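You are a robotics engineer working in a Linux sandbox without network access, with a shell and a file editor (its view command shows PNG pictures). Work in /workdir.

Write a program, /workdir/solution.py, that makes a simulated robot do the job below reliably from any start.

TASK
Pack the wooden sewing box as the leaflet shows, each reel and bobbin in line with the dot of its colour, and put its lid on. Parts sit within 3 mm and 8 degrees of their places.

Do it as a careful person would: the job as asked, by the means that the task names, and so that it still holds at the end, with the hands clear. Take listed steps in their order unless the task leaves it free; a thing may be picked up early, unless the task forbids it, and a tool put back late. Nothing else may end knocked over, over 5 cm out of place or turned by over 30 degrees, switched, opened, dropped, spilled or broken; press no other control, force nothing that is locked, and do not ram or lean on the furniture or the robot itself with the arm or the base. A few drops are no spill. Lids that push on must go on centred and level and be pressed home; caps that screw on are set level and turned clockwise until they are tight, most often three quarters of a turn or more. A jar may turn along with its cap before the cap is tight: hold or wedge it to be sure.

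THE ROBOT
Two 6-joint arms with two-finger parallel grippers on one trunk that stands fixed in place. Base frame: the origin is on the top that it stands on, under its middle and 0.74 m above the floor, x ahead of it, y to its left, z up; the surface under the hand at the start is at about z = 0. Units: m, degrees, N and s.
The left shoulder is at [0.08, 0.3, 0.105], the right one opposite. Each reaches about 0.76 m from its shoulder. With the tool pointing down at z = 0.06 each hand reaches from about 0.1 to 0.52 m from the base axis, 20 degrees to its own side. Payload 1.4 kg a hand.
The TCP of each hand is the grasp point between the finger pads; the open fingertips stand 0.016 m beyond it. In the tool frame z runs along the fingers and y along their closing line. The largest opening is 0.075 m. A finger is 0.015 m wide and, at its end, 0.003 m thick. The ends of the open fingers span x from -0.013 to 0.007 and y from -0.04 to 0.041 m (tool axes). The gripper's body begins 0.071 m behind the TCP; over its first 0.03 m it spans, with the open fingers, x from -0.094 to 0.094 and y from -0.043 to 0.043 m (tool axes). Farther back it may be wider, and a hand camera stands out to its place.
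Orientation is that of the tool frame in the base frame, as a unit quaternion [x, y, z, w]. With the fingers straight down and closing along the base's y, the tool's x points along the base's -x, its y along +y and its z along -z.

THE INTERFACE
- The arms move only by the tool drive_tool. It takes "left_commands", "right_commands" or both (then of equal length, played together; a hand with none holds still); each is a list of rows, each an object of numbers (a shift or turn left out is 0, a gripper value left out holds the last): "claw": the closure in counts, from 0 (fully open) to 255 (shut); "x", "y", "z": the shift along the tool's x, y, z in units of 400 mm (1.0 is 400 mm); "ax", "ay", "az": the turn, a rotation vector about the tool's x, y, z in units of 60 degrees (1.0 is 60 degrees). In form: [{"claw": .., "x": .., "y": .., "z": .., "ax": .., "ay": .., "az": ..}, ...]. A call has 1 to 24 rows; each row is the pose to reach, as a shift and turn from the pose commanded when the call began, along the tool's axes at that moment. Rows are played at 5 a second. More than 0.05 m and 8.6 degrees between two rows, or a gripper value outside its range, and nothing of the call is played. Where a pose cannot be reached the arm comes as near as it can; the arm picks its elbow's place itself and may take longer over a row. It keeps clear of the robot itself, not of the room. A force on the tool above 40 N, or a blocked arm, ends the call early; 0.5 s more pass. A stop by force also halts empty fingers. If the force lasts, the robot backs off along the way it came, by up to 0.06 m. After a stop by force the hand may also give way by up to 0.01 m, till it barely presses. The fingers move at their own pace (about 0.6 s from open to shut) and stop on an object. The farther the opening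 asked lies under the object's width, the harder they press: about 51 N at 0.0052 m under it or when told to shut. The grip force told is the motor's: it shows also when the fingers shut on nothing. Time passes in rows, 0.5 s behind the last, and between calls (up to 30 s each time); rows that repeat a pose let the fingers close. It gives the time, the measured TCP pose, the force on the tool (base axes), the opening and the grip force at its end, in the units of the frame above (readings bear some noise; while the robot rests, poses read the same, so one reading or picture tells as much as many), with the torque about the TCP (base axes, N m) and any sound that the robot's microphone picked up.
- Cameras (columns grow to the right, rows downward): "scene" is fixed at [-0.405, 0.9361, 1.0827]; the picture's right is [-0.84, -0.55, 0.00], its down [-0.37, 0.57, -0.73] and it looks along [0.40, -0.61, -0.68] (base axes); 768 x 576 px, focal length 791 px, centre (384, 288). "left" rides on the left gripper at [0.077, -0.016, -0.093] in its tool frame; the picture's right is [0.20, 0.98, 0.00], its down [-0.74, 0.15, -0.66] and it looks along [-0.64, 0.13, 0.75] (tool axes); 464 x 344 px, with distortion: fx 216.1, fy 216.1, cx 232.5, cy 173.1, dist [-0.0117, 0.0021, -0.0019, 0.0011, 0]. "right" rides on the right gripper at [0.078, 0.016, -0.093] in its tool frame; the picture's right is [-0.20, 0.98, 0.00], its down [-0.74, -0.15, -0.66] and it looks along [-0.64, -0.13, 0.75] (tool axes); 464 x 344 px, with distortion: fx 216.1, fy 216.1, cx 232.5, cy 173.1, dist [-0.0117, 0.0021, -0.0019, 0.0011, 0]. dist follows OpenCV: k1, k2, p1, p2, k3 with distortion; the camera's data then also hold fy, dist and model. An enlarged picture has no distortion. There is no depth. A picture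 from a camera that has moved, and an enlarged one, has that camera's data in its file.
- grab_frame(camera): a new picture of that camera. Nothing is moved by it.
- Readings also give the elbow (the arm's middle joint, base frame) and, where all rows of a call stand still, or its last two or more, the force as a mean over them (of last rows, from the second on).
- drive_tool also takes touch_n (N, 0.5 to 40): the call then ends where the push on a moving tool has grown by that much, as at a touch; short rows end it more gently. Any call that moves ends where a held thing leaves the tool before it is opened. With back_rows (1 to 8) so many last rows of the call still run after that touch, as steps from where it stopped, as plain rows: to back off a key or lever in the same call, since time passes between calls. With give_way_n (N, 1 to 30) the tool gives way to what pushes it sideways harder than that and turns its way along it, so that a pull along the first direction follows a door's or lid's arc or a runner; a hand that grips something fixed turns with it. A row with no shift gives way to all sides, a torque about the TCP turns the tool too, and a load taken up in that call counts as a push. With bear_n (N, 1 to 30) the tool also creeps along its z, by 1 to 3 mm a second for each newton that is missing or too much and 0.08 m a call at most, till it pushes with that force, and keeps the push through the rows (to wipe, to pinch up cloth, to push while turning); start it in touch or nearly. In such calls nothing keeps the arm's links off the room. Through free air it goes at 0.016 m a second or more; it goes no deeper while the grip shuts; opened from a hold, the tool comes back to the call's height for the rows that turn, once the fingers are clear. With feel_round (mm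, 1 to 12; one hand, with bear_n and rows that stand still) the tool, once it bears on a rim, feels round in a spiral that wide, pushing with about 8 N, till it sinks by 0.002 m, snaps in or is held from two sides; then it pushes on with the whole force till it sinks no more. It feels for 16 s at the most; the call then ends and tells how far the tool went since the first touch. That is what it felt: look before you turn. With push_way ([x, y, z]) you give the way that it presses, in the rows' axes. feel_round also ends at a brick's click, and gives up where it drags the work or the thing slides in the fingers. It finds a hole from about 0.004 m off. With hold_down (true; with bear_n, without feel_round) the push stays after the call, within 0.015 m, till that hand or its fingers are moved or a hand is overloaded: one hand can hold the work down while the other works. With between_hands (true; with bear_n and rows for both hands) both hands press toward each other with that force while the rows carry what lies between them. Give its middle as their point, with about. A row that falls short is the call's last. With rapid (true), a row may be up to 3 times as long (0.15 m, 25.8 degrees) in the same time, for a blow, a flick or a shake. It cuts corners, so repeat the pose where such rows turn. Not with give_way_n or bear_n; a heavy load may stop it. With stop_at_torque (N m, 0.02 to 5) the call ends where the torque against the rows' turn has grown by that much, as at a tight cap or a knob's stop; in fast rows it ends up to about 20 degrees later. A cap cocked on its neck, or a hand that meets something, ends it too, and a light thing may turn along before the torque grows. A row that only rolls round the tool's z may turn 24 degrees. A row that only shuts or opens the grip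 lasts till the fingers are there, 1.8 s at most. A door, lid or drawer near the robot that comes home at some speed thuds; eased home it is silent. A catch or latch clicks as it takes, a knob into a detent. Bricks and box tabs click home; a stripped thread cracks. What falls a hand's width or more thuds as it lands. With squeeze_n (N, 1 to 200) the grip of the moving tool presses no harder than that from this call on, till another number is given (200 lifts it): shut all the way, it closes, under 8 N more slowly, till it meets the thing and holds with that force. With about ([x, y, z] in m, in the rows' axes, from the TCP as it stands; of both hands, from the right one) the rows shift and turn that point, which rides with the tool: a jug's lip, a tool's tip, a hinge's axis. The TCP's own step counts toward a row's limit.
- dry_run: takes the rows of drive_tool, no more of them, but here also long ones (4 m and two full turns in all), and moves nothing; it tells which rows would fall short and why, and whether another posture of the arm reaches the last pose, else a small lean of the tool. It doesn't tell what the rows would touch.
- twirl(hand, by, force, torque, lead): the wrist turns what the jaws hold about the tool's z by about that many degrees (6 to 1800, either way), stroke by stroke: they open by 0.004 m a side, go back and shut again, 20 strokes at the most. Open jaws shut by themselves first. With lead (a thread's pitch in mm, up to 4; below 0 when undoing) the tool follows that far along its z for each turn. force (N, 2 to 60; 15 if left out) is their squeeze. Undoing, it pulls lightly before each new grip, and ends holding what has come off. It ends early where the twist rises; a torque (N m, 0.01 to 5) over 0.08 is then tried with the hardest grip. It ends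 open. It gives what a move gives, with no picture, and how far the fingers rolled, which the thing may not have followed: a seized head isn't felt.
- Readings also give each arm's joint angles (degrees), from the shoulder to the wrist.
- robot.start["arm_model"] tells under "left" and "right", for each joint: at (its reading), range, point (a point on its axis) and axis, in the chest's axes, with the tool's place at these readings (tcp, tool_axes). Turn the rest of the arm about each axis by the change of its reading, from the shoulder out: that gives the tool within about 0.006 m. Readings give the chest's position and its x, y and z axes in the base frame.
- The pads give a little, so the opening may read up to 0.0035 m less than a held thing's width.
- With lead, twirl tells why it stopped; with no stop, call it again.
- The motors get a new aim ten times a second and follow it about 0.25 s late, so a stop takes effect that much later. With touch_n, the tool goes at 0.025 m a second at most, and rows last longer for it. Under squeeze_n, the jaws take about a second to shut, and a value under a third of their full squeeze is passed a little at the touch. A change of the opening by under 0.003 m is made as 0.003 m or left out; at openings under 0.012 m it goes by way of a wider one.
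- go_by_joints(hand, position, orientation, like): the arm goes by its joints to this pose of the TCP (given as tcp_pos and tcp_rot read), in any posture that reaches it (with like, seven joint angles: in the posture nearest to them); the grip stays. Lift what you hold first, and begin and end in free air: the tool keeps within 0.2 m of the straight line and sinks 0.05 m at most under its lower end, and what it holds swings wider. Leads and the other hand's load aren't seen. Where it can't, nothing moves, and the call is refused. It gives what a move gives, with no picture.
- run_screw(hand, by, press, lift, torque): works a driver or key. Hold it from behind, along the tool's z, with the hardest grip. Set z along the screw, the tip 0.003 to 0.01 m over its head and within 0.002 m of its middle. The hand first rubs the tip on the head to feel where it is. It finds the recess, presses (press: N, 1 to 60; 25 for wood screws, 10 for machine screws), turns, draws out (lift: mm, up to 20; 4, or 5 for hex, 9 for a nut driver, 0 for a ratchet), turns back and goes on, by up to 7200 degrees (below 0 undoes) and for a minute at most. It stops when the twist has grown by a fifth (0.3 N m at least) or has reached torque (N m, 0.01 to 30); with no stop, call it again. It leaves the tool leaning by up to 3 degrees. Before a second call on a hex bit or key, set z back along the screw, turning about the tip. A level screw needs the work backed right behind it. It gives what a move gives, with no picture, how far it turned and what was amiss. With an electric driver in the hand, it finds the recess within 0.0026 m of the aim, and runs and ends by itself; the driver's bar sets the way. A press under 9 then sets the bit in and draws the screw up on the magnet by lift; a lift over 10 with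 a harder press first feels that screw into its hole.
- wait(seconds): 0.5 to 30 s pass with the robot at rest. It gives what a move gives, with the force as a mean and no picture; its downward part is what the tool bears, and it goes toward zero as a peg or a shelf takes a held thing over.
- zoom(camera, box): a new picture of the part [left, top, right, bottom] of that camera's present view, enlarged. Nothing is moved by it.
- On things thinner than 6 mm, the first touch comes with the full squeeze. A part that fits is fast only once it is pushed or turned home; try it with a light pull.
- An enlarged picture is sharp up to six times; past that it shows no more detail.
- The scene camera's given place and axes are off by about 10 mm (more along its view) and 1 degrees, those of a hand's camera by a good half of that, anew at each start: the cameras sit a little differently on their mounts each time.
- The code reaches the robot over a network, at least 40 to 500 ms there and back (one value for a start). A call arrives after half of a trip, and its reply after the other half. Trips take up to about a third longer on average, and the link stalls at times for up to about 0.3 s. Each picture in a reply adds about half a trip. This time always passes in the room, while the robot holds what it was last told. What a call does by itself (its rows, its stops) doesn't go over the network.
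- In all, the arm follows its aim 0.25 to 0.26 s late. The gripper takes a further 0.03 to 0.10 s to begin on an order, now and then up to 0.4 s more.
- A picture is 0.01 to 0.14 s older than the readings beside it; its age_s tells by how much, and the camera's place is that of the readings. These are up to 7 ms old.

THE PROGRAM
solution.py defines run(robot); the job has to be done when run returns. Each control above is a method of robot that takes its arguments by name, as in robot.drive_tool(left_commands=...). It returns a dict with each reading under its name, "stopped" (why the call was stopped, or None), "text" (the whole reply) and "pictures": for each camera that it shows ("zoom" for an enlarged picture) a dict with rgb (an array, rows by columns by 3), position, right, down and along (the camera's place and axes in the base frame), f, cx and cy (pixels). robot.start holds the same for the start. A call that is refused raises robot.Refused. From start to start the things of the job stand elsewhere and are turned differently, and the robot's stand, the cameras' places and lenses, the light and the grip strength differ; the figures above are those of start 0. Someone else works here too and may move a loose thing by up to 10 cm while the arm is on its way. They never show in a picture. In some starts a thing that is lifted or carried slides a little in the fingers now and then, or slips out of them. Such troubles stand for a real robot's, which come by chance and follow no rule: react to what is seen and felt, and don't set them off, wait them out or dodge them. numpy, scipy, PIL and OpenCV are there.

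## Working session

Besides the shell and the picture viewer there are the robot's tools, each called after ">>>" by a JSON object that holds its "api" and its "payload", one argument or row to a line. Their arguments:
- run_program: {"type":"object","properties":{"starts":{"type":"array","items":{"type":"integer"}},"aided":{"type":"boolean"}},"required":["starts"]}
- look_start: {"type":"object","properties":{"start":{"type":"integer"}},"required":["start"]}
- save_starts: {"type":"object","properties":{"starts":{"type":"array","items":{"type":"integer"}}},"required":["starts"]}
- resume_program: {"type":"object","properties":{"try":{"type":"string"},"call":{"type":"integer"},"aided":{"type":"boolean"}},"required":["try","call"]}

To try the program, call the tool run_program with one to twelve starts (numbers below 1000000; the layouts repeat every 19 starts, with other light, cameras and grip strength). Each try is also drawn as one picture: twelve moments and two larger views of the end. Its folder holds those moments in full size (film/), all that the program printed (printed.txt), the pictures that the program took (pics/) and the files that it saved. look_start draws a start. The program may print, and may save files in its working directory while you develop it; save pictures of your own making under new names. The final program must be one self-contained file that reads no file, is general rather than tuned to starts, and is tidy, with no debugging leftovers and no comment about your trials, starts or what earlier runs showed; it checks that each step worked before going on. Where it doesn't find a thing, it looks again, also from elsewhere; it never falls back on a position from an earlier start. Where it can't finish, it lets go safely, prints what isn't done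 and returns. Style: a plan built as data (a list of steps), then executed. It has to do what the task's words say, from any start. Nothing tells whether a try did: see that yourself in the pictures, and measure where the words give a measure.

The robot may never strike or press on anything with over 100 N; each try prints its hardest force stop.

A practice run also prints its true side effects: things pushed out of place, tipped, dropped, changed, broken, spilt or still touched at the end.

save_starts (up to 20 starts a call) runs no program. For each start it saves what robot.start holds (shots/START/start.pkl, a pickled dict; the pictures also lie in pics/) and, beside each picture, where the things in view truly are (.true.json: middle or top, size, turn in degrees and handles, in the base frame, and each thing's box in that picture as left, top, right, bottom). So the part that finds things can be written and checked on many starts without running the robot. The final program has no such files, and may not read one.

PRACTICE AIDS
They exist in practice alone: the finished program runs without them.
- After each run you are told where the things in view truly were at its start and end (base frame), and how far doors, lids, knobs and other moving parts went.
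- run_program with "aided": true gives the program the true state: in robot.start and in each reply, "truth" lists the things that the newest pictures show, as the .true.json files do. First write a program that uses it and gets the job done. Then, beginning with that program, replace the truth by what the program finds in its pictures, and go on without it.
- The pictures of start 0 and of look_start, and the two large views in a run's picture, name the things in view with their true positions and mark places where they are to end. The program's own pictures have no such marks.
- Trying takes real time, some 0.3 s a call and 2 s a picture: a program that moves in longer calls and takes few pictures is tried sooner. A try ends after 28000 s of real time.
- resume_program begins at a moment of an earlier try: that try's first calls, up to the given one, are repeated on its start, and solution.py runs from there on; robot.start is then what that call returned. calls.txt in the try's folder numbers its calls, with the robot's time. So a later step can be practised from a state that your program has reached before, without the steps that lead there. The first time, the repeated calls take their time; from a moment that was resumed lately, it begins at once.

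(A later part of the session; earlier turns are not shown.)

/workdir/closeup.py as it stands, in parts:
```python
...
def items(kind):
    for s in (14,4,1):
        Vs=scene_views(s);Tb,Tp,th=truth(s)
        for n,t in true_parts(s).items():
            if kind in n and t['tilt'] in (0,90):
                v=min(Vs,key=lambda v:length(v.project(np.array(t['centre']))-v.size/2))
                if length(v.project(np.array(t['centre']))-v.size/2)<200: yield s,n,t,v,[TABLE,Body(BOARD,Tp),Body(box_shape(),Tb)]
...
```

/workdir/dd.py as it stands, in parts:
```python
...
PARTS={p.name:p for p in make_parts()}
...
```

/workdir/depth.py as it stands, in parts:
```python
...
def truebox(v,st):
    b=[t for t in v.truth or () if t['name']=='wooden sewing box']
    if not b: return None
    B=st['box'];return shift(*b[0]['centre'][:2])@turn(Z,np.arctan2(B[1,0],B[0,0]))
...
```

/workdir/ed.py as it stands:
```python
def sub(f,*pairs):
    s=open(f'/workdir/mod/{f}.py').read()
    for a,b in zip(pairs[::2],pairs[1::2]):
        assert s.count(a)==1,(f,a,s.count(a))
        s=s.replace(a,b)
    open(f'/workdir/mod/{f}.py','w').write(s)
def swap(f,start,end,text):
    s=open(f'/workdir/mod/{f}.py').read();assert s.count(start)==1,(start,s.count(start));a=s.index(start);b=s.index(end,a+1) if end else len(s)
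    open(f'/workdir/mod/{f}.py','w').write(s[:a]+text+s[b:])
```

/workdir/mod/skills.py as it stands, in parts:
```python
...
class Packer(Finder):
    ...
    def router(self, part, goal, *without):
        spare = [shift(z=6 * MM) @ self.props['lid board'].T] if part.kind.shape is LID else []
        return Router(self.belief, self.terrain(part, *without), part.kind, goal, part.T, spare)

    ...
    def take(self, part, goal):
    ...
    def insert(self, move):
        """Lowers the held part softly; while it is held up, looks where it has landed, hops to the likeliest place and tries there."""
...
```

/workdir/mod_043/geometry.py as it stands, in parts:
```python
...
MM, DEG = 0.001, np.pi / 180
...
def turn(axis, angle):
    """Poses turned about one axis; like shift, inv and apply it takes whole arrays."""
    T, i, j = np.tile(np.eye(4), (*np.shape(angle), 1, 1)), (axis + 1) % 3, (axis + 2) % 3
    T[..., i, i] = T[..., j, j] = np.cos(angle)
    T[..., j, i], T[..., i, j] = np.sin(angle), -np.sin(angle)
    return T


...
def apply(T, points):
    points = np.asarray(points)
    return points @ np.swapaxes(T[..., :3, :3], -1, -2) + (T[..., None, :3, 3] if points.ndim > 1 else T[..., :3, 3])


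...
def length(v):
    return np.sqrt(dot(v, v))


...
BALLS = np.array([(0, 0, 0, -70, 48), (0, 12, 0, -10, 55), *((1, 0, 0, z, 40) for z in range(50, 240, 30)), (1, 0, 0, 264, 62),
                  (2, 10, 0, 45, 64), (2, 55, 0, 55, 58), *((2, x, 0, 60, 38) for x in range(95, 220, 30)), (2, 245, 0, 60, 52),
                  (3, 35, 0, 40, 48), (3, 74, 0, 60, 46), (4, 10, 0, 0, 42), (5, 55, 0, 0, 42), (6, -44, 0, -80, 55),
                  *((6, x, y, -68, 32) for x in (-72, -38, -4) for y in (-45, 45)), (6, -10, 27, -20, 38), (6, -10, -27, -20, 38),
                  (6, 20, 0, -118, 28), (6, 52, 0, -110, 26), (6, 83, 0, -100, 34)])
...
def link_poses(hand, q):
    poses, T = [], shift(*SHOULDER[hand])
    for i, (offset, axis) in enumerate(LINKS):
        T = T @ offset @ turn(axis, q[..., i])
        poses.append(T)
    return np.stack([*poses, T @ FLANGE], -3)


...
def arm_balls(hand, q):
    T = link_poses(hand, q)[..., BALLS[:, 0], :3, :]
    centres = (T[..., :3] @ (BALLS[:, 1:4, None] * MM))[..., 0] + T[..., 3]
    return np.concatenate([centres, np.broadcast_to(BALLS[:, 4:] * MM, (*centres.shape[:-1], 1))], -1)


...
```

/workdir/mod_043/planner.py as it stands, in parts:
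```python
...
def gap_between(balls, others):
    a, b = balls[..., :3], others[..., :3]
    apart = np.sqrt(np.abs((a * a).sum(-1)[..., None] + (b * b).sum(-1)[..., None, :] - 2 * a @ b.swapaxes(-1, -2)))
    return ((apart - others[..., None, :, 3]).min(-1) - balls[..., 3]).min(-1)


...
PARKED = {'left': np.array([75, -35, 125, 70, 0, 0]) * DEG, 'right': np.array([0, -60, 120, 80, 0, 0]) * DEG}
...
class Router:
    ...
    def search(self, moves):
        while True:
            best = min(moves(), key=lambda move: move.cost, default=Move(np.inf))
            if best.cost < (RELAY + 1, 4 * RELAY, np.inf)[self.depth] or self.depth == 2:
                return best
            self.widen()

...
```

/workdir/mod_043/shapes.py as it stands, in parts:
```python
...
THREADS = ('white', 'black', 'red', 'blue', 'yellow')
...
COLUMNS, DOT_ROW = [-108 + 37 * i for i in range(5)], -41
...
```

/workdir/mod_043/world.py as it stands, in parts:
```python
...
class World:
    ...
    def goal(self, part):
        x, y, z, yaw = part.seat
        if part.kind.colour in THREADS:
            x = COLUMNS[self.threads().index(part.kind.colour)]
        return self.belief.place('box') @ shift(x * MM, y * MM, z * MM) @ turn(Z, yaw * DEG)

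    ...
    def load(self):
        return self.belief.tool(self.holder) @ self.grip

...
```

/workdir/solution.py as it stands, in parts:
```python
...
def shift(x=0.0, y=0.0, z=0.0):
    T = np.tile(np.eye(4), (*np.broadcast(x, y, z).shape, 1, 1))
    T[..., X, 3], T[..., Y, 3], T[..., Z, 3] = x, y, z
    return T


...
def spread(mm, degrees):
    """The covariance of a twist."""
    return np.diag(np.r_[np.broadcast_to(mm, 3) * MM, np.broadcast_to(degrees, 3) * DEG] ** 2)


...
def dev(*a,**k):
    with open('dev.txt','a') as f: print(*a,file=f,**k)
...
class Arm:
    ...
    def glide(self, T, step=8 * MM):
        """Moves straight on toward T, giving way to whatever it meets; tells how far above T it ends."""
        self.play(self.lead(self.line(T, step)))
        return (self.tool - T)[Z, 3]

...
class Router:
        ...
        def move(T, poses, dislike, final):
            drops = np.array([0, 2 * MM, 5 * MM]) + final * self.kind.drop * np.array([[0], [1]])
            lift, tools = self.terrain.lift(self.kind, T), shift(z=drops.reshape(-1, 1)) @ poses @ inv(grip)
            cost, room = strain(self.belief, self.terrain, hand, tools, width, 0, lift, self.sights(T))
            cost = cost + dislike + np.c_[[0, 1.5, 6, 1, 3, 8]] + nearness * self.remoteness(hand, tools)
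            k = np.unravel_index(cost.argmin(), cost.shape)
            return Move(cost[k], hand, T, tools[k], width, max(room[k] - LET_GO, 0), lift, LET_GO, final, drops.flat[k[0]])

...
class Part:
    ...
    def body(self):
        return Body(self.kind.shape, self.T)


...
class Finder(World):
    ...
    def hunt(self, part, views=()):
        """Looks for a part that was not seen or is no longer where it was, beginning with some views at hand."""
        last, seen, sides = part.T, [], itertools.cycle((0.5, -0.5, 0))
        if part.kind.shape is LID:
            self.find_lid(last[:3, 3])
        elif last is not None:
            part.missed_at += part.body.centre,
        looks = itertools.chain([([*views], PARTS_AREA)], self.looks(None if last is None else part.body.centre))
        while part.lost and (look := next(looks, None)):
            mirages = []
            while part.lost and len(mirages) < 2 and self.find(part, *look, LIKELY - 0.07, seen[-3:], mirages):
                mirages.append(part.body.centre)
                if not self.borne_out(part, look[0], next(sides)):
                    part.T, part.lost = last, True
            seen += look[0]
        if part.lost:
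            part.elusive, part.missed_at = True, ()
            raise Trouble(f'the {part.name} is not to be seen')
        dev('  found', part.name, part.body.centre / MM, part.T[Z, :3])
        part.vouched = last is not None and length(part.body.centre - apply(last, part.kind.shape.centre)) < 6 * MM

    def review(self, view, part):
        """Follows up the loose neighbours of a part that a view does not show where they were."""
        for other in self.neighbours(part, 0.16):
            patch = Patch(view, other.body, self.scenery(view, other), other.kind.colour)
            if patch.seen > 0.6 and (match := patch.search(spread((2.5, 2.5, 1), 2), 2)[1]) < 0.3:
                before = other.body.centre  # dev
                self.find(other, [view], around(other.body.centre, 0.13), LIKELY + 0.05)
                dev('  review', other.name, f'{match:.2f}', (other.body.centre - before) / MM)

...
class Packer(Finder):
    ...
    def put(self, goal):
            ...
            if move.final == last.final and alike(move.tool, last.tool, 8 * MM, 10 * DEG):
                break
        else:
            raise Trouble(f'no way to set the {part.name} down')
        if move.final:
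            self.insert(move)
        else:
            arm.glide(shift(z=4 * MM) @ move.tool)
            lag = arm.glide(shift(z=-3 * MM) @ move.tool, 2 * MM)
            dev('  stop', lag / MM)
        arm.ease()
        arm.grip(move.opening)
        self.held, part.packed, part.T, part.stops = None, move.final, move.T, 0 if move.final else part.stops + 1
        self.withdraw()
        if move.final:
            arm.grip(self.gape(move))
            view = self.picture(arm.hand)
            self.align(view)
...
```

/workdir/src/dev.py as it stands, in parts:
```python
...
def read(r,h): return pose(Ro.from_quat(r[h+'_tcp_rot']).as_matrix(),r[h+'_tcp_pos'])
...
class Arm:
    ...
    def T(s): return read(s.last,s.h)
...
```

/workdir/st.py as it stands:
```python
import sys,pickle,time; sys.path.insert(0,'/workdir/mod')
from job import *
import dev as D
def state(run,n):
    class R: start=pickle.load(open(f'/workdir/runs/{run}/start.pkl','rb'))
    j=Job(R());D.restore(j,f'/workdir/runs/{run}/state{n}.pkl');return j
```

```bash
cd /workdir && export OMP_NUM_THREADS=1 && grep -n -- "-60, 120" mod/*.py | cut -c1-200; cat > t2.py <<'E'
import sys,glob;sys.path.insert(0,'/workdir/mod')
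from job import *
for b in ((-60,120,80),(-35,125,70),(-50,120,80),(-50,118,80),(-48,120,80),(-45,120,82),(-45,125,80),(-50,120,70),(-60,120,60),(-55,125,60),(-25,115,65),(-35,118,70)):
    q=np.r_[0,b,0,0]*DEG;L=link_poses('right',q);B=arm_balls('right',q)
    print(b,'wrist r',round((L[4,0,3]-0.06)/MM),'tcp',L[-1,:3,3]/MM,'front',round((B[:,0]+B[:,3]).max()/MM),'elbow',L[2,:3,3]/MM,'gap',round(gap_between(B[BALLS[:,0]>=4],B[BALLS[:,0]<2])/MM))
E
python t2.py
```

```text
mod/planner.py:142:PARKED = {'left': np.array([75, -35, 125, 70, 0, 0]) * DEG, 'right': np.array([0, -60, 120, 80, 0, 0]) * DEG}
mod/world.py:52:ASIDE = {hand: np.array([(base, *bend, 0, 0) for base in bases for bend in ((-60, 120, 80), (-35, 125, 70), (0, 80, 80))]) * DEG
mod/world.py:54:LOOKOUTS = np.array([(base, *bend, yaw, roll) for base in (0, 15, 35, 55, 75) for bend in ((-60, 120, 80), (-35, 118, 70), (-10, 100, 50))
(-60, 120, 80) wrist r 21 tcp [ 154.3 -300.   199.1] front 198 elbow [-148.6 -300.   237. ] gap 1
(-35, 125, 70) wrist r 139 tcp [ 214.4 -300.   140.4] front 301 elbow [ -71.4 -300.   321.3] gap 3
(-50, 120, 80) wrist r 64 tcp [ 169.5 -300.   184.8] front 230 elbow [-122.2 -300.   274.7] gap 1
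(-50, 118, 80) wrist r 62 tcp [ 172.5 -300.   195. ] front 229 elbow [-122.2 -300.   274.7] gap 6
(-48, 120, 80) wrist r 73 tcp [ 172.2 -300.   181.6] front 236 elbow [-116.2 -300.   281.7] gap 1
(-45, 120, 82) wrist r 83 tcp [ 167.8 -300.   174.7] front 245 elbow [-106.7 -300.   291.7] gap -2
(-45, 125, 80) wrist r 89 tcp [ 165.  -300.   152.5] front 252 elbow [-106.7 -300.   291.7] gap -12
(-50, 120, 70) wrist r 75 tcp [ 208.2 -300.   202.5] front 252 elbow [-122.2 -300.   274.7] gap 19
(-60, 120, 60) wrist r 38 tcp [ 219.7 -300.   253.2] front 245 elbow [-148.6 -300.   237. ] gap 41
(-55, 125, 60) wrist r 70 tcp [ 229.2 -300.   208.4] front 258 elbow [-136.3 -300.   256.4] gap 23
(-25, 115, 65) wrist r 185 tcp [ 275.1 -300.   167.9] front 345 elbow [ -31.6 -300.   344.3] gap 47
(-35, 118, 70) wrist r 138 tcp [ 234.3 -300.   176.6] front 300 elbow [ -71.4 -300.   321.3] gap 25
```

```bash
cd /workdir && export OMP_NUM_THREADS=1 && grep -B14 -A22 "TROUBLE.*come free" runs/043_start3031/dev.txt | cut -c1-170; cat > t2.py <<'E'
from st import *
import glob,re,planner
runs={}
for r in sorted(glob.glob('runs/04[23]*')): runs[int(r.split('start')[1])%19]=r[5:]
for k,run in sorted(runs.items())[int(sys.argv[1])::2]:
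    n=min(int(re.search(r'state(\d+)',f)[1]) for f in glob.glob(f'runs/{run}/state*'))
    j=state(run,n);out=[]
    for p in j.parts.values():
        if p.T is None or p.T[Y,3]>-0.12: continue
        c=[]
        for b in ((-60,120,80),(-51,119,80)):
            planner.PARKED['right'][1:4]=np.array(b)*DEG
            m=j.router(p,j.goal(p)).take(p.T);c.append((m.cost,m.hand))
        if not abs(c[0][0]-c[1][0])<0.7: out.append((p.name,p.T[:2,3]/MM,[(round(float(a),1),h) for a,h in c]))
    print(k,run,out,flush=True)
E
(python t2.py 0 > /tmp/o0 & python t2.py 1 > /tmp/o1; wait); cat /tmp/o0 /tmp/o1
```

```text
  rub -7 [ 2.2 -1.2 -0.4] 3.2 42.3 [3.5 1.2 1.2]
  rub 11 [ 3.8  0.5 -0.1] 4.2 42.3 [-0.9 -4.9 -1.5]
  rub -11 [ 2.4 -1.8 -1. ] 4.9 40.5 [ 2.5 -1.   0.9]
  rub 0 [ 3.  -1.4 -0.7] 5.6 40.4 [ 0.1 -3.7 -2.4]
  in 35.4 lag 4.6 [ 2.2 -1.3 -0.8] 40.6 [1.8 0.1 2.5]
  in 32.9 lag 6.6 [ 1.7 -1.7 -0.7] 40.5 [ 1.4 -1.8  5.8]
  pressed 5 [-1.  -1.1  3.5] [ 0.3 -1.9  7.4]
  after 39.2
    box 0.73
  across True 0.78 50 [0.3 0.  0.2] [-0.   2.3 -0. ] [ 54.3 -60.1 119.7  80.2  -0.  104.6]
    0.66/0.47 0.66/0.47 seen 0.72 load [ 0.1 -0.2 -0. ] [-0.1 -0.   0.2] 
  BLOCKED [ 6.1 -0.3 -1.1] rest 6.8 felt [ 2.3 -1.6 -0.7] 6.9
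  pressed 5 [-2.1  2.3  2.7] [ 0.4 -2.3  6.1]
  after 37.9
TROUBLE the right hand does not come free 777
  landmark 0.83
divider 788 1237 1865
  hunt divider [247.5 230.7  65.5] 0.67
  closer 0.92/0.95 seen 0.82
  found divider [239.4 228.4  81. ] [-0.  -0.1  1. ]
    0.36/0.85 0.36/0.83 seen 0.71 study [ 2.7  0.8 -0.9] tilt 4.7 
  take left cost 0.8 room 99.5 above 0.0
  down [ 0.3  1.  -0.8] [-0.  -0.1 -0.   0.1 -0.  -0. ]
  grip 4.2 5.0 [0.3 1.3 2.3]
    0.50/0.89 0.46/0.97 seen 0.65 load [ 0.1 -0.3  1.6] [ 0.  -0.3 -0.5] 
  put cost 0.2 room 11.7 True [248.1 230.5   8.6]
    box 0.88
  across True 0.86 109 [0.9 0.  2.4] [-0.  -3.2  0.1] [ 75.2 -10.1 100.2  49.7  20.1  60.1]
    0.36/0.99 0.36/0.99 seen 0.66 load [0.  0.2 0. ] [0.2 0.  0. ] 
    box 0.89
  across True 0.80 110 [ 0.   0.  -0.1] [-0.  -0.4  0.1] [ 75.2 -10.1 100.2  49.8  20.1  60.1]
    0.38/1.00 0.38/1.00 seen 0.66 load [-0. -0. -0.] [ 0.  -0.  -0.1] 
  hover [0. 0. 0.] [0.4 2.1 0. ] 5.5
  hover [0. 0. 0.] [-0.1 -0.6  0.1] 2.8
  hover [0. 0. 0.] [-0.1 -0.5 -0.2] 4.5
  in 41.1 lag 4.9 [-0.  -0.3 -0.1] 46.6 [-1.5  0.2  3.6]
  rub 7 [-0.2  0.9  0. ] 3.9 43.1 [-3.4 -1.6  0. ]
0 042_start3021 []
2 042_start3023 []
4 043_start3025 []
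6 043_start3027 []
8 043_start3029 []
10 043_start3031 []
12 043_start3033 []
14 042_start3016 []
16 042_start3018 []
18 042_start3020 []
1 042_start3022 []
3 043_start3024 []
5 043_start3026 []
7 043_start3028 []
9 043_start3049 []
11 042_start3013 []
13 043_start3034 []
15 042_start3017 []
17 042_start3019 []
```

```bash
cd /workdir && export OMP_NUM_THREADS=1 && sed -i 's/-60, 120, 80/-51, 119, 80/' mod/planner.py mod/world.py && cat > ver.py <<'E'
"""ver.py RUNPATTERN: true seats of all parts in the true box frame, from the last truth before the lid"""
from dd import *
from world import *
for pat in sys.argv[1:]:
  for d in sorted(glob.glob('runs/'+pat)):
    fs=sorted(glob.glob(d+'/d*_seat_*.pkl'));fs=[f for f in fs if 'lid' not in f][-34:];last={};box=None
    for f in fs:
        v,name,T,st=pickle.load(open(f,'rb'));p=PARTS[name];c=apply(T,p.kind.shape.centre)
        ts=[t for t in v['truth'] or () if name.split()[-1] in t['name']]
        for t in v['truth'] or ():
            if t['name']=='wooden sewing box': box=t
        if ts:
            t=min(ts,key=lambda t:length(c-t['centre']))
            x,y,z,yaw=p.seat
            if p.kind.colour in THREADS: x=COLUMNS[st['threads'].index(p.kind.colour)]
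            if length(c-t['centre'])<0.02: last[name]=(np.array([x,y,z])*MM+p.kind.shape.centre*(0,0,1),np.array(t['centre']),t['tilt'])
    A,B,tl=(np.array(a) for a in zip(*last.values()))
    yaws=box['yaw']+np.arange(-0.5,0.51,0.1);errs=[(B-np.r_[box['centre'][:2],0])@turn(Z,w*DEG)[:3,:3]-A for w in yaws]
    e=min(errs,key=lambda e:(e**2).sum());k=length(e).argmax()
    print(d[5:],len(last),'worst',list(last)[k],e[k]/MM,'tilt',np.minimum(tl,180-tl).max())
E
python ver.py '041*' '042*' '043*'
```

```text
041_start3001 16 worst thimble [-1.5 -0.5 -0.6] tilt 1
041_start3002 16 worst pincushion [-1.1  0.2 -0.7] tilt 1
041_start3003 15 worst blue reel [-0.9  1.2 -0.6] tilt 1
041_start3004 15 worst red reel [-0.5  1.  -0.6] tilt 1
041_start3005 15 worst thimble [ 0.1  1.3 -0.6] tilt 1
041_start3006 15 worst thimble [-1.   0.2 -0.6] tilt 1
041_start3007 15 worst red reel [-1.2  0.9 -0.6] tilt 4
041_start3008 15 worst black reel [-1.2  0.2 -0.6] tilt 1
041_start3009 15 worst chalk [-0.7  0.9 -0.3] tilt 1
041_start3010 15 worst tape measure [-1.   0.9 -0.6] tilt 1
041_start3011 9 worst white bobbin [-1.   4.3  0.1] tilt 1
041_start3012 15 worst thimble [ 0.7  1.5 -0.6] tilt 1
042_start3011 9 worst blue bobbin [0.9 0.8 0.1] tilt 1
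042_start3013 15 worst yellow reel [ 0.   1.2 -0.6] tilt 1
042_start3014 15 worst white reel [ 1.2  0.1 -0.6] tilt 2
042_start3015 15 worst white bobbin [-1.4 -0.2  0.1] tilt 1
042_start3016 15 worst red reel [ 0.4  0.8 -0.6] tilt 1
042_start3017 15 worst thimble [-0.9  1.  -0.6] tilt 1
042_start3018 15 worst needle tube [ 0.9 -0.4 -0.6] tilt 1
042_start3019 15 worst thimble [-1.1  0.9 -0.6] tilt 1
042_start3020 16 worst pincushion [-0.2  1.  -0.7] tilt 1
042_start3021 15 worst tape measure [-0.   1.1 -0.6] tilt 1
042_start3022 15 worst pincushion [-1.3 -0.6 -0.7] tilt 1
042_start3023 15 worst thimble [ 0.2 -1.3 -0.6] tilt 1
043_start3011 15 worst tape measure [-1.2  0.4 -0.6] tilt 2
043_start3024 15 worst thimble [-0.9  1.8 -0.6] tilt 1
043_start3025 15 worst tape measure [-0.8 -0.4 -0.6] tilt 1
043_start3026 15 worst yellow bobbin [ 1.  -1.   0.1] tilt 2
043_start3027 15 worst white reel [-0.4  1.2 -0.6] tilt 1
043_start3028 15 worst white bobbin [ 0.6 -1.2  0.1] tilt 0
043_start3029 15 worst red reel [-1.4  0.8 -0.6] tilt 1
043_start3030 15 worst pincushion [-1.1  0.5 -0.7] tilt 1
043_start3031 15 worst blue reel [-0.4  1.1 -0.6] tilt 1
043_start3033 15 worst red reel [ 0.9 -0.9 -0.6] tilt 1
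043_start3034 16 worst black bobbin [ 0.4 -1.5  0.1] tilt 1
043_start3049 15 worst blue reel [ 0.  -0.8 -0.6] tilt 1
```

```bash
cd /workdir && export OMP_NUM_THREADS=1 && cat build.py && python build.py && python -c "import solution" && grep -n "dev\b\|dump\|pickle\|truth\|open(\|print(\|\.quality =\|TODO\|trial\|start[0-9]" solution.py; python -m pyflakes solution.py 2>&1 | head; python - <<'E'
import ast,re,collections
s=open('/workdir/solution.py').read();t=ast.parse(s)
words=collections.Counter(re.findall(r'[A-Za-z_]\w*',s))
for n in ast.walk(t):
    if isinstance(n,(ast.FunctionDef,ast.ClassDef)) and words[n.name]<2 and n.name!='run': print('unused def',n.name)
    if isinstance(n,ast.FunctionDef):
        st={x.id for x in ast.walk(n) if isinstance(x,ast.Name) and isinstance(x.ctx,ast.Store)}|{a.arg for a in n.args.args}
        ld={x.id for x in ast.walk(n) if isinstance(x,ast.Name) and isinstance(x.ctx,ast.Load)}
        u=st-ld-{'_','self'}
        if u: print(n.name,u)
    if isinstance(n,ast.Name) and isinstance(n.ctx,ast.Store) and words[n.id]<2: print('once',n.id)
    if isinstance(n,ast.Attribute) and isinstance(n.ctx,ast.Store) and words[n.attr]<2: print('attr once',n.attr)
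    if isinstance(n,ast.alias) and words[(n.asname or n.name)]<2: print('import',n.name)
# undefined names
import builtins,symtable
g=set(dir(builtins))|{x.get_name() for x in symtable.symtable(s,'s','exec').get_symbols() if x.is_assigned() or x.is_imported() or x.is_namespace()}
def walk(tb):
    for x in tb.get_symbols():
        if x.is_global() and x.get_name() not in g: print('undefined',tb.get_name(),x.get_name())
    for c in tb.get_children(): walk(c)
walk(symtable.symtable(s,'s','exec'))
print(max(map(len,s.split('\n'))),s.count('\n'))
E
sed -n 1,60p solution.py
```

```text
"""build.py [dev] [ONLY=(...)] [RESUME=(run,n)]: joins mod/*.py into solution.py"""
import re,sys
DEV='dev' in sys.argv;out=[]
for m in 'geometry shapes vision belief'.split()+['dev']*DEV+'arm planner world search skills job'.split():
    text=open(f'/workdir/mod/{m}.py').read()
    if m=='dev': text+=''.join(a+'\n' for a in sys.argv if '=' in a)
    lines=[l for l in text.split('\n') if not re.match(r'from \w+ import \*',l)]
    if not DEV: lines=[l for l in lines if not l.endswith('# dev') and not l.strip().startswith('dev(')]
    out.append('\n'.join(lines).strip('\n'))
head=open('/workdir/mod/head.txt').read()
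open('/workdir/solution.py','w').write(head+'\n\n\n'.join(out)+'\n')
compile(open('/workdir/solution.py').read(),'solution.py','exec');print(sum(o.count('\n') for o in out),'lines')
2298 lines
647:                self.cov, self.score, self.match, self.seen, self.quality = fit.cov, fit.score, match, patch.seen, quality
2291:                print(f'{step.title}: {trouble}')
2332:    print('Not done: ' + '; '.join(step.title for step in left) if left else 'The sewing box is packed and its lid is on.')
python3.13: No module named pyflakes
__init__ {'who'}
score {'stage'}
review {'match'}
put {'lag'}
undefined top self
undefined top points
161 2332
"""Packs the sewing box as its leaflet shows, and puts the lid on.

The things are found by fitting their shapes to the pictures. Each part is gripped after a close look, carried to
its seat (over a stop on the table if it has to be stood up or handed over), lowered softly till it goes in, and
checked there. PLAN, at the end, lists the steps.
"""
import contextlib
import copy
import dataclasses
import functools
import itertools

import cv2
import numpy as np
from scipy.linalg import block_diag
from scipy.optimize import linear_sum_assignment
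from scipy.spatial import ConvexHull
from scipy.spatial.transform import Rotation

# ---------------------------------------------------------------- geometry

MM, DEG = 0.001, np.pi / 180
X, Y, Z = range(3)


def turn(axis, angle):
    """Poses turned about one axis; like shift, inv and apply it takes whole arrays."""
    T, i, j = np.tile(np.eye(4), (*np.shape(angle), 1, 1)), (axis + 1) % 3, (axis + 2) % 3
    T[..., i, i] = T[..., j, j] = np.cos(angle)
    T[..., j, i], T[..., i, j] = np.sin(angle), -np.sin(angle)
    return T


def shift(x=0.0, y=0.0, z=0.0):
    T = np.tile(np.eye(4), (*np.broadcast(x, y, z).shape, 1, 1))
    T[..., X, 3], T[..., Y, 3], T[..., Z, 3] = x, y, z
    return T


def pose(rotation, position):
    T = shift(*np.transpose(position))
    T[..., :3, :3] = rotation.as_matrix()
    return T


def inv(T):
    return np.linalg.inv(T)


def apply(T, points):
    points = np.asarray(points)
    return points @ np.swapaxes(T[..., :3, :3], -1, -2) + (T[..., None, :3, 3] if points.ndim > 1 else T[..., :3, 3])


def dot(a, b):
    return np.einsum('...i,...i', a, b)


def length(v):
    return np.sqrt(dot(v, v))
```

```bash
cd /workdir && export OMP_NUM_THREADS=1 && python - <<'E'
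from ed import *
sub('search','''(match := patch.search(spread((2.5, 2.5, 1), 2), 2)[1]) < 0.3:''','''patch.search(spread((2.5, 2.5, 1), 2), 2)[1] < 0.3:''',"other.name, f'{match:.2f}', ","other.name, ")
sub('skills','''            lag = arm.glide(shift(z=-3 * MM) @ move.tool, 2 * MM)
            dev('  stop', lag / MM)''','''            arm.glide(shift(z=-3 * MM) @ move.tool, 2 * MM)
            dev('  stop', (arm.tool - move.tool)[Z, 3] / MM + 3)''')
sub('search','part.missed_at += part.body.centre,','part.missed_at = (*part.missed_at, part.body.centre)')
E
grep -n "who" mod/*.py; python build.py; grep -n "#" solution.py | grep -v -- "-----" | cut -c1-170; sed -n '/^class Belief/,/^# ---/p' solution.py | head -30
```

```text
mod/geometry.py:21:    """Poses turned about one axis; like shift, inv and apply it takes whole arrays."""
mod/search.py:174:        """Views of the place round a point, of the strip behind the board and then of the whole table, each with the area to search in it."""
mod/shapes.py:128:    depth, who, paint, light = np.full(n, 9.0), np.full(n, -1), np.full(n, PAINTS.index('foot')), np.ones(n)
mod/shapes.py:136:        depth[j], who[j], paint[j], light[j] = t[near], i, coat[near], 0.5 + 0.5 * np.maximum(normal[near] @ T[Z, :3], -0.3)
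mod/shapes.py:137:    return depth, who, paint, RGB[paint] * light[:, None]
mod/vision.py:129:        depth, who, paint, colour = (a.reshape(4, -1, *a.shape[1:]) for a in cast(view.eye, view.rays(probes).reshape(-1, 3), [*bodies, *others]))
mod/vision.py:229:        depth, who, paint, _ = cast(view.eye, rays, [body])
mod/vision.py:231:        on, shown = who == 0, view.shows(uv, 1)
2298 lines
99:# Balls that enclose an arm: link, x, y, z, radius (mm). Link 6 is the tool.
338:# A finger's sections along the tool's z: z, back, front, thickness (mm).
383:# What a paint may look like in any light: ramps of hue (degrees), saturation and brightness (1 is a well lit table).
class Belief:
    """A Kalman filter over what the readings leave open: the cameras' mounts, the arms' bases, their joints' zeros and
    play, and the places of the box and the board, which serve as landmarks. Joint angles are always those of the motors."""

    PLAY, MEMORY = 0.25 * DEG, 25 * DEG

    def __init__(self, start):
        priors = {'scene': spread(13, 1.1), 'box': spread(0, 0), 'board': spread(0, 0)}
        self.origin, self.q, self.shunned = {'scene': camera_pose(start['pictures']['scene'])}, {}, {hand: [] for hand in SIDE}
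        for hand in SIDE:
            self.origin[hand] = inv(read_pose(start, hand)) @ camera_pose(start['pictures'][hand])
            self.q[hand] = inverse(hand, read_pose(start, hand))
            priors |= {hand: spread((5, 5, 8), 0.6), (hand, 'base'): spread(3, 0.15), (hand, 'zeros'): np.eye(6) * (1.7 * DEG) ** 2,
                       (hand, 'play'): np.eye(6) * self.PLAY ** 2}
        self.slot = {name: slice(6 * i, 6 * i + 6) for i, name in enumerate(priors)}
        self.x, self.P = np.zeros(6 * len(priors)), block_diag(*priors.values())

    def state(self, name, x=None):
        return (self.x if x is None else x)[..., self.slot[name]]

    def place(self, name, x=None):
        """The pose of a landmark or of the scene camera, or that of a hand's camera on its tool."""
        return self.origin[name] @ twist(self.state(name, x), np.zeros(3))

    def base(self, hand, x=None):
        return twist(self.state((hand, 'base'), x), SHOULDER[hand])

    def offsets(self, hand, x=None):
        return self.state((hand, 'zeros'), x) + self.state((hand, 'play'), x)
```

```bash
cd /workdir && export OMP_NUM_THREADS=1 && sed -i '129s/depth, who, paint/depth, _, paint/' mod/vision.py && python build.py && python -c "import solution" && rm -rf mod_044 && cp -r mod mod_044 && cp solution.py solution_044.py && md5sum solution.py && grep -n "Patch\.score\|def score" solution.py; sed -n '/^def run/,$p' solution.py; python -c "print([(s,s%19) for s in range(5001,5021)])"
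```

```text
2298 lines
d78b51e9fc99261c49554a3d6a1da7e8  solution.py
589:        def score(twists, stage):
622:    def score(self, twists, stage=None):
def run(robot):
    job, left = Job(robot), list(PLAN)
    while left and job.carry_out(left[0]):
        left.pop(0)
    if not job.carry_out(FINISH):
        left.append(FINISH)
    print('Not done: ' + '; '.join(step.title for step in left) if left else 'The sewing box is packed and its lid is on.')
[(5001, 4), (5002, 5), (5003, 6), (5004, 7), (5005, 8), (5006, 9), (5007, 10), (5008, 11), (5009, 12), (5010, 13), (5011, 14), (5012, 15), (5013, 16), (5014, 17), (5015, 18), (5016, 0), (5017, 1), (5018, 2), (5019, 3), (5020, 4)]
```

>>> {"api": "run_program", "payload": {
  "starts": [5001,5002,5003,5004,5005,5006,5007,5008,5009,5010]
}}

```text
start 5001: the program ran to its end; ended at 1100 s after 695 calls; force stops 0; side effects: none; picture: runs/044_start5001/film.png
truly, at the start (base frame, m): wooden sewing box middle [0.303, 0.236, 0.034], turned 157.0 degrees; cotton reel middle [0.435, -0.096, 0.028], turned -90.0 degrees; plastic bobbin middle [0.257, -0.014, 0.012], turned -123.0 degrees; cotton reel middle [0.374, -0.184, 0.028], turned -135.0 degrees; plastic bobbin middle [0.315, -0.034, 0.012], turned -90.0 degrees; cotton reel middle [0.385, -0.064, 0.028], turned 148.0 degrees; plastic bobbin middle [0.13, 0.016, 0.006], turned -82.0 degrees; cotton reel middle [0.309, -0.174, 0.028], turned 120.0 degrees; plastic bobbin middle [0.138, -0.035, 0.006], turned 156.0 degrees; cotton reel middle [0.435, -0.158, 0.028], turned -90.0 degrees; plastic bobbin middle [0.313, 0.02, 0.012], turned -22.0 degrees; pink tape measure middle [0.056, -0.091, 0.009], turned -8.0 degrees; green pincushion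 middle [0.315, -0.096, 0.026], turned -90.0 degrees; brass thimble middle [0.508, -0.209, 0.008], turned -1.0 degrees; purple needle tube middle [0.389, -0.129, 0.032], turned 165.0 degrees; blue marking chalk middle [0.375, 0.028, 0.026], turned -90.0 degrees
truly, at the end (base frame, m): wooden sewing box middle [0.34, 0.251, 0.034], turned 157.0 degrees; sewing box lid middle [0.34, 0.251, 0.08], turned 157.0 degrees; parts board middle [0.34, 0.54, 0.005], turned -92.0 degrees; parts board middle [0.365, -0.064, 0.01], turned -90.0 degrees
put the reels on their pegs: the box is not seen where it was
The sewing box is packed and its lid is on.

start 5002: the program ran to its end; ended at 1057 s after 746 calls; force stops 0; side effects: none; picture: runs/044_start5002/film.png
truly, at the start (base frame, m): wooden sewing box middle [0.32, 0.138, 0.034], turned -90.0 degrees; cotton reel middle [0.436, -0.179, 0.028], turned -93.0 degrees; plastic bobbin middle [0.211, -0.222, 0.006], turned -73.0 degrees; cotton reel middle [0.375, -0.258, 0.028], turned -90.0 degrees; plastic bobbin middle [0.339, -0.123, 0.012], turned -90.0 degrees; cotton reel middle [0.44, -0.007, 0.015], turned -3.0 degrees; plastic bobbin middle [0.096, -0.171, 0.006], turned -87.0 degrees; cotton reel middle [0.373, -0.206, 0.028], turned -90.0 degrees; plastic bobbin middle [0.3, -0.098, 0.012], turned 85.0 degrees; cotton reel middle [0.435, -0.258, 0.028], turned -90.0 degrees; plastic bobbin middle [0.319, -0.293, 0.009], turned -74.0 degrees; pink tape measure middle [0.09, -0.044, 0.009], turned 8.0 degrees; green pincushion middle [0.315, -0.196, 0.026], turned -90.0 degrees; brass thimble middle [0.348, -0.074, 0.017], turned 174.0 degrees; purple needle tube middle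 [0.435, -0.219, 0.032], turned -31.0 degrees; blue marking chalk middle [0.375, -0.072, 0.026], turned -90.0 degrees
truly, at the end (base frame, m): wooden sewing box middle [0.318, 0.137, 0.034], turned -90.0 degrees; sewing box lid middle [0.319, 0.137, 0.08], turned -90.0 degrees; parts board middle [0.334, 0.445, 0.005], turned -78.0 degrees; parts board middle [0.364, -0.165, 0.01], turned -90.0 degrees; yellow t-shirt middle [0.362, 0.741, 0.032], its own corners (two of the hem, then the upper outer ends) [[0.441, 0.745, 0.001], [0.369, 0.737, 0.001], [0.313, 0.839, 0.001], [0.417, 0.664, 0.001]], the middle of its top edge [0.278, 0.764, 0.005], 20% lying open; folded blue t-shirt middle [0.105, 0.86, 0.031], turned -89.0 degrees; folded blue t-shirt middle [0.115, 0.864, 0.01], turned -91.0 degrees
put the bobbins on their pins: the left arm fell short
The sewing box is packed and its lid is on.

start 5003: the program ran to its end; ended at 1149 s after 826 calls; force stops 0; side effects: none; picture: runs/044_start5003/film.png
truly, at the start (base frame, m): wooden sewing box middle [0.372, 0.144, 0.034], turned -92.0 degrees; cotton reel middle [0.388, -0.281, 0.028], turned 161.0 degrees; plastic bobbin middle [0.21, -0.223, 0.006], turned -96.0 degrees; cotton reel middle [0.446, -0.133, 0.028], turned -21.0 degrees; plastic bobbin middle [0.414, -0.185, 0.012], turned 174.0 degrees; cotton reel middle [0.423, -0.054, 0.028], turned 127.0 degrees; plastic bobbin middle [0.14, -0.226, 0.006], turned 128.0 degrees; cotton reel middle [0.324, -0.303, 0.025], turned -8.0 degrees; plastic bobbin middle [0.258, -0.094, 0.012], turned -130.0 degrees; cotton reel middle [0.479, -0.318, 0.015], turned 179.0 degrees; plastic bobbin middle [0.315, -0.258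, 0.012], turned -90.0 degrees; pink tape measure middle [0.146, -0.041, 0.009], turned -12.0 degrees; green pincushion middle [0.355, -0.201, 0.026], turned -62.0 degrees; brass thimble middle [0.329, -0.055, 0.017], turned 92.0 degrees; purple needle tube middle [0.347, -0.132, 0.032], turned -172.0 degrees; blue marking chalk middle [0.375, -0.072, 0.026], turned -90.0 degrees
truly, at the end (base frame, m): wooden sewing box middle [0.368, 0.144, 0.034], turned -91.0 degrees; sewing box lid middle [0.367, 0.145, 0.08], turned -91.0 degrees; parts board middle [0.323, 0.455, 0.005], turned -102.0 degrees; parts board middle [0.365, -0.165, 0.01], turned -90.0 degrees; yellow t-shirt middle [0.362, 0.741, 0.032], its own corners (two of the hem, then the upper outer ends) [[0.441, 0.745, 0.001], [0.369, 0.737, 0.001], [0.313, 0.839, 0.001], [0.417, 0.664, 0.001]], the middle of its top edge [0.278, 0.764, 0.005], 20% lying open; folded blue t-shirt middle [0.105, 0.86, 0.031], turned -89.0 degrees; folded blue t-shirt middle [0.115, 0.864, 0.01], turned -91.0 degrees
The sewing box is packed and its lid is on.

start 5004: the program ran to its end; ended at 1128 s after 699 calls; force stops 0; side effects: none; picture: runs/044_start5004/film.png
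truly, at the start (base frame, m): wooden sewing box middle [0.294, 0.098, 0.034], turned 157.0 degrees; cotton reel middle [0.435, -0.246, 0.028], turned -90.0 degrees; plastic bobbin middle [0.293, -0.198, 0.012], turned -120.0 degrees; cotton reel middle [0.379, -0.329, 0.028], turned -54.0 degrees; plastic bobbin middle [0.506, -0.348, 0.006], turned -4.0 degrees; cotton reel middle [0.435, -0.122, 0.028], turned -90.0 degrees; plastic bobbin middle [0.26, -0.148, 0.012], turned 58.0 degrees; cotton reel middle [0.381, -0.223, 0.028], turned 119.0 degrees; plastic bobbin middle [0.08, -0.159, 0.006], turned -80.0 degrees; cotton reel middle [0.435, -0.308, 0.028], turned -90.0 degrees; plastic bobbin middle [0.38, -0.268, 0.012], turned 3.0 degrees; pink tape measure middle [0.169, -0.111, 0.009], turned 161.0 degrees; green pincushion middle [0.313, -0.278, 0.026], turned -52.0 degrees; brass thimble middle [0.329, -0.098, 0.017], turned -93.0 degrees; purple needle tube middle [0.389, -0.168, 0.032], turned 147.0 degrees; blue marking chalk middle [0.375, -0.122, 0.026], turned -90.0 degrees
truly, at the end (base frame, m): wooden sewing box middle [0.296, 0.104, 0.034], turned 157.0 degrees; sewing box lid middle [0.297, 0.104, 0.08], turned -23.0 degrees; parts board middle [0.332, 0.413, 0.005], turned -99.0 degrees; parts board middle [0.364, -0.215, 0.01], turned -90.0 degrees; yellow t-shirt middle [0.362, 0.691, 0.032], its own corners (two of the hem, then the upper outer ends) [[0.441, 0.695, 0.001], [0.369, 0.687, 0.001], [0.313, 0.789, 0.001], [0.417, 0.614, 0.001]], the middle of its top edge [0.278, 0.714, 0.005], 20% lying open
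The sewing box is packed and its lid is on.

start 5005: the program ran to its end; ended at 1327 s after 804 calls; force stops 0; side effects: none; picture: runs/044_start5005/film.png
truly, at the start (base frame, m): wooden sewing box middle [0.339, 0.235, 0.034], turned -93.0 degrees; cotton reel middle [0.435, -0.096, 0.028], turned -90.0 degrees; plastic bobbin middle [0.064, -0.085, 0.006], turned 148.0 degrees; cotton reel middle [0.374, -0.183, 0.028], turned -179.0 degrees; plastic bobbin middle [0.426, -0.138, 0.012], turned -73.0 degrees; cotton reel middle [0.435, 0.028, 0.028], turned -90.0 degrees; plastic bobbin middle [0.165, -0.074, 0.006], turned 116.0 degrees; cotton reel middle [0.435, -0.034, 0.028], turned -90.0 degrees; plastic bobbin middle [0.199, 0.05, 0.006], turned -155.0 degrees; cotton reel middle [0.474, -0.22, 0.015], turned 178.0 degrees; plastic bobbin middle [0.315, -0.158, 0.012], turned -90.0 degrees; pink tape measure middle [0.127, 0.008, 0.009], turned -153.0 degrees; green pincushion middle [0.315, -0.096, 0.026], turned -90.0 degrees; brass thimble middle [0.494, 0.081, 0.008], turned 1.0 degrees; purple needle tube middle [0.375, -0.034, 0.032], turned -90.0 degrees; blue marking chalk middle [0.375, 0.028, 0.026], turned -90.0 degrees
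truly, at the end (base frame, m): wooden sewing box middle [0.336, 0.23, 0.034], turned -94.0 degrees; sewing box lid middle [0.336, 0.23, 0.08], turned 86.0 degrees; parts board middle [0.345, 0.529, 0.005], turned -83.0 degrees; parts board middle [0.369, -0.062, 0.01], turned -90.0 degrees
put the reels on their pegs: the yellow reel is not seen where it was
put in the pincushion, the thimble and the chalk: the left arm was stopped: stopped in row 20 (left hand): the held thing left the tool; the commanded pose is now the measured one
The sewing box is packed and its lid is on.

start 5006: the program ran to its end; ended at 1244 s after 808 calls; force stops 0; side effects: none; picture: runs/044_start5006/film.png
truly, at the start (base frame, m): wooden sewing box middle [0.341, 0.245, 0.034], turned -10.0 degrees; cotton reel middle [0.494, -0.202, 0.022], turned 165.0 degrees; plastic bobbin middle [0.246, -0.07, 0.012], turned -171.0 degrees; cotton reel middle [0.37, -0.182, 0.028], turned 153.0 degrees; plastic bobbin middle [0.52, -0.069, 0.006], turned -68.0 degrees; cotton reel middle [0.411, 0.028, 0.028], turned -3.0 degrees; plastic bobbin middle [0.131, -0.112, 0.006], turned 128.0 degrees; cotton reel middle [0.422, -0.07, 0.028], turned -85.0 degrees; plastic bobbin middle [0.249, -0.199, 0.006], turned 145.0 degrees; cotton reel middle [0.435, -0.158, 0.028], turned -90.0 degrees; plastic bobbin middle [0.315, -0.158, 0.012], turned -90.0 degrees; pink tape measure middle [0.263, 0.058, 0.015], turned 103.0 degrees; green pincushion middle [0.315, -0.096, 0.026], turned -90.0 degrees; brass thimble middle [0.517, -0.018, 0.011], turned -42.0 degrees; purple needle tube middle [0.375, -0.034, 0.032], turned -90.0 degrees; blue marking chalk middle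 [0.375, 0.028, 0.026], turned -90.0 degrees
truly, at the end (base frame, m): wooden sewing box middle [0.343, 0.242, 0.034], turned -9.0 degrees; sewing box lid middle [0.343, 0.241, 0.08], turned -9.0 degrees; parts board middle [0.328, 0.52, 0.005], turned -93.0 degrees; parts board middle [0.365, -0.065, 0.01], turned -90.0 degrees
put the bobbins on their pins: the black bobbin is not seen where it was
put in the pincushion, the thimble and the chalk: the fingers missed the thimble
The sewing box is packed and its lid is on.

start 5007: the program ran to its end; ended at 1355 s after 896 calls; force stops 0; side effects: none; picture: runs/044_start5007/film.png
truly, at the start (base frame, m): wooden sewing box middle [0.311, 0.233, 0.034], turned -174.0 degrees; cotton reel middle [0.435, -0.096, 0.028], turned -90.0 degrees; plastic bobbin middle [0.092, -0.167, 0.006], turned -73.0 degrees; cotton reel middle [0.38, -0.199, 0.025], turned 71.0 degrees; plastic bobbin middle [0.121, 0.012, 0.006], turned 14.0 degrees; cotton reel middle [0.401, -0.031, 0.028], turned 11.0 degrees; plastic bobbin middle [0.118, -0.121, 0.006], turned -111.0 degrees; cotton reel middle [0.439, -0.146, 0.028], turned 5.0 degrees; plastic bobbin middle [0.431, -0.19, 0.01], turned -19.0 degrees; pink tape measure middle [0.29, 0.025, 0.015], turned -90.0 degrees; green pincushion middle [0.301, -0.095, 0.026], turned -17.0 degrees; purple needle tube middle [0.353, -0.044, 0.032], turned 176.0 degrees; wooden divider middle [0.487, -0.065, 0.031], turned 0.0 degrees; sewing box lid middle [0.311, 0.567, 0.024], turned -6.0 degrees; leaflet middle [0.626, 0.215, 0.133], turned -89.0 degrees; parts board middle [0.365, -0.065, 0.01], turned -90.0 degrees
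truly, at the end (base frame, m): wooden sewing box middle [0.31, 0.239, 0.034], turned -175.0 degrees; sewing box lid middle [0.31, 0.239, 0.08], turned 4.0 degrees; parts board middle [0.311, 0.567, 0.005], turned -96.0 degrees; parts board middle [0.365, -0.065, 0.01], turned -90.0 degrees
put the bobbins on their pins: the red bobbin is not seen where it was
The sewing box is packed and its lid is on.

start 5008: the program ran to its end; ended at 1044 s after 728 calls; force stops 0; side effects: none; picture: runs/044_start5008/film.png
truly, at the start (base frame, m): wooden sewing box middle [0.349, 0.232, 0.034], turned -82.0 degrees; cotton reel middle [0.368, -0.082, 0.028], turned -76.0 degrees; plastic bobbin middle [0.267, -0.017, 0.012], turned -5.0 degrees; cotton reel middle [0.375, -0.176, 0.028], turned -21.0 degrees; plastic bobbin middle [0.518, -0.079, 0.006], turned 98.0 degrees; cotton reel middle [0.424, 0.048, 0.028], turned 160.0 degrees; plastic bobbin middle [0.147, -0.119, 0.006], turned 60.0 degrees; cotton reel middle [0.435, -0.034, 0.028], turned -90.0 degrees; plastic bobbin middle [0.095, -0.151, 0.006], turned -15.0 degrees; cotton reel middle [0.435, -0.158, 0.028], turned -90.0 degrees; plastic bobbin middle [0.315, -0.158, 0.012], turned -90.0 degrees; pink tape measure middle [0.149, 0.061, 0.009], turned 25.0 degrees; green pincushion middle [0.315, -0.096, 0.026], turned -90.0 degrees; brass thimble middle [0.484, -0.181, 0.017], turned 65.0 degrees; purple needle tube middle [0.492, 0.046, 0.032], turned -125.0 degrees; blue marking chalk middle [0.375, 0.028, 0.026], turned -90.0 degrees
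truly, at the end (base frame, m): wooden sewing box middle [0.349, 0.232, 0.034], turned -82.0 degrees; sewing box lid middle [0.35, 0.231, 0.08], turned -82.0 degrees; parts board middle [0.319, 0.565, 0.005], turned -73.0 degrees; parts board middle [0.365, -0.065, 0.01], turned -90.0 degrees
put the bobbins on their pins: the left arm fell short
put the bobbins on their pins: the black bobbin is not seen where it was
put the bobbins on their pins: the black bobbin is not seen where it was
The sewing box is packed and its lid is on.

start 5009: the program ran to its end; ended at 1264 s after 672 calls; force stops 0; side effects: none; picture: runs/044_start5009/film.png
truly, at the start (base frame, m): wooden sewing box middle [0.332, 0.1, 0.034], turned -176.0 degrees; cotton reel middle [0.435, -0.196, 0.028], turned -90.0 degrees; plastic bobbin middle [0.264, -0.093, 0.012], turned 89.0 degrees; cotton reel middle [0.375, -0.258, 0.028], turned -90.0 degrees; plastic bobbin middle [0.328, -0.038, 0.009], turned -42.0 degrees; cotton reel middle [0.435, -0.072, 0.028], turned -90.0 degrees; plastic bobbin middle [0.287, -0.264, 0.012], turned 164.0 degrees; cotton reel middle [0.439, -0.147, 0.028], turned 54.0 degrees; plastic bobbin middle [0.214, -0.062, 0.006], turned -1.0 degrees; cotton reel middle [0.435, -0.258, 0.028], turned -90.0 degrees; plastic bobbin middle [0.514, -0.298, 0.006], turned -179.0 degrees; pink tape measure middle [0.075, -0.114, 0.009], turned -21.0 degrees; green pincushion middle [0.315, -0.196, 0.026], turned -90.0 degrees; brass thimble middle [0.363, -0.165, 0.017], turned -21.0 degrees; purple needle tube middle [0.52, -0.24, 0.026], turned -94.0 degrees; blue marking chalk middle [0.375, -0.072, 0.026], turned -90.0 degrees
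truly, at the end (base frame, m): wooden sewing box middle [0.329, 0.1, 0.034], turned -176.0 degrees; sewing box lid middle [0.329, 0.1, 0.08], turned 3.0 degrees; parts board middle [0.312, 0.435, 0.005], turned -66.0 degrees; parts board middle [0.365, -0.165, 0.01], turned -90.0 degrees; yellow t-shirt middle [0.362, 0.741, 0.032], its own corners (two of the hem, then the upper outer ends) [[0.441, 0.745, 0.001], [0.369, 0.737, 0.001], [0.313, 0.839, 0.001], [0.417, 0.664, 0.001]], the middle of its top edge [0.278, 0.764, 0.005], 20% lying open
The sewing box is packed and its lid is on.

start 5010: the program ran to its end; ended at 1260 s after 841 calls; force stops 0; side effects: none; picture: runs/044_start5010/film.png
truly, at the start (base frame, m): wooden sewing box middle [0.31, 0.132, 0.034], turned -90.0 degrees; cotton reel middle [0.385, -0.196, 0.028], turned -90.0 degrees; plastic bobbin middle [0.044, -0.164, 0.006], turned -122.0 degrees; cotton reel middle [0.325, -0.258, 0.028], turned -90.0 degrees; plastic bobbin middle [0.303, -0.145, 0.012], turned -149.0 degrees; cotton reel middle [0.372, -0.046, 0.028], turned -157.0 degrees; plastic bobbin middle [0.118, -0.094, 0.006], turned -106.0 degrees; cotton reel middle [0.352, -0.138, 0.028], turned -100.0 degrees; plastic bobbin middle [0.14, -0.047, 0.006], turned -159.0 degrees; cotton reel middle [0.373, -0.325, 0.015], turned 1.0 degrees; plastic bobbin middle [0.287, -0.289, 0.01], turned 73.0 degrees; pink tape measure middle [0.24, -0.075, 0.015], turned -90.0 degrees; green pincushion middle [0.265, -0.196, 0.026], turned -90.0 degrees; brass thimble middle [0.438, -0.298, 0.011], turned 132.0 degrees; purple needle tube middle [0.278, -0.249, 0.032], turned 9.0 degrees; blue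 marking chalk middle [0.325, -0.072, 0.026], turned -90.0 degrees
truly, at the end (base frame, m): wooden sewing box middle [0.305, 0.131, 0.034], turned -91.0 degrees; sewing box lid middle [0.306, 0.131, 0.08], turned 89.0 degrees; parts board middle [0.305, 0.44, 0.005], turned -87.0 degrees; parts board middle [0.314, -0.165, 0.01], turned -90.0 degrees; yellow t-shirt middle [0.312, 0.741, 0.032], its own corners (two of the hem, then the upper outer ends) [[0.391, 0.745, 0.001], [0.319, 0.737, 0.001], [0.263, 0.839, 0.001], [0.367, 0.664, 0.001]], the middle of its top edge [0.228, 0.764, 0.005], 20% lying open
put the bobbins on their pins: the red bobbin is not seen where it was
put the tape measure in its ring: the left arm was stopped: stopped in row 2 (left hand): the held thing left the tool; the commanded pose is now the measured one
The sewing box is packed and its lid is on.
```

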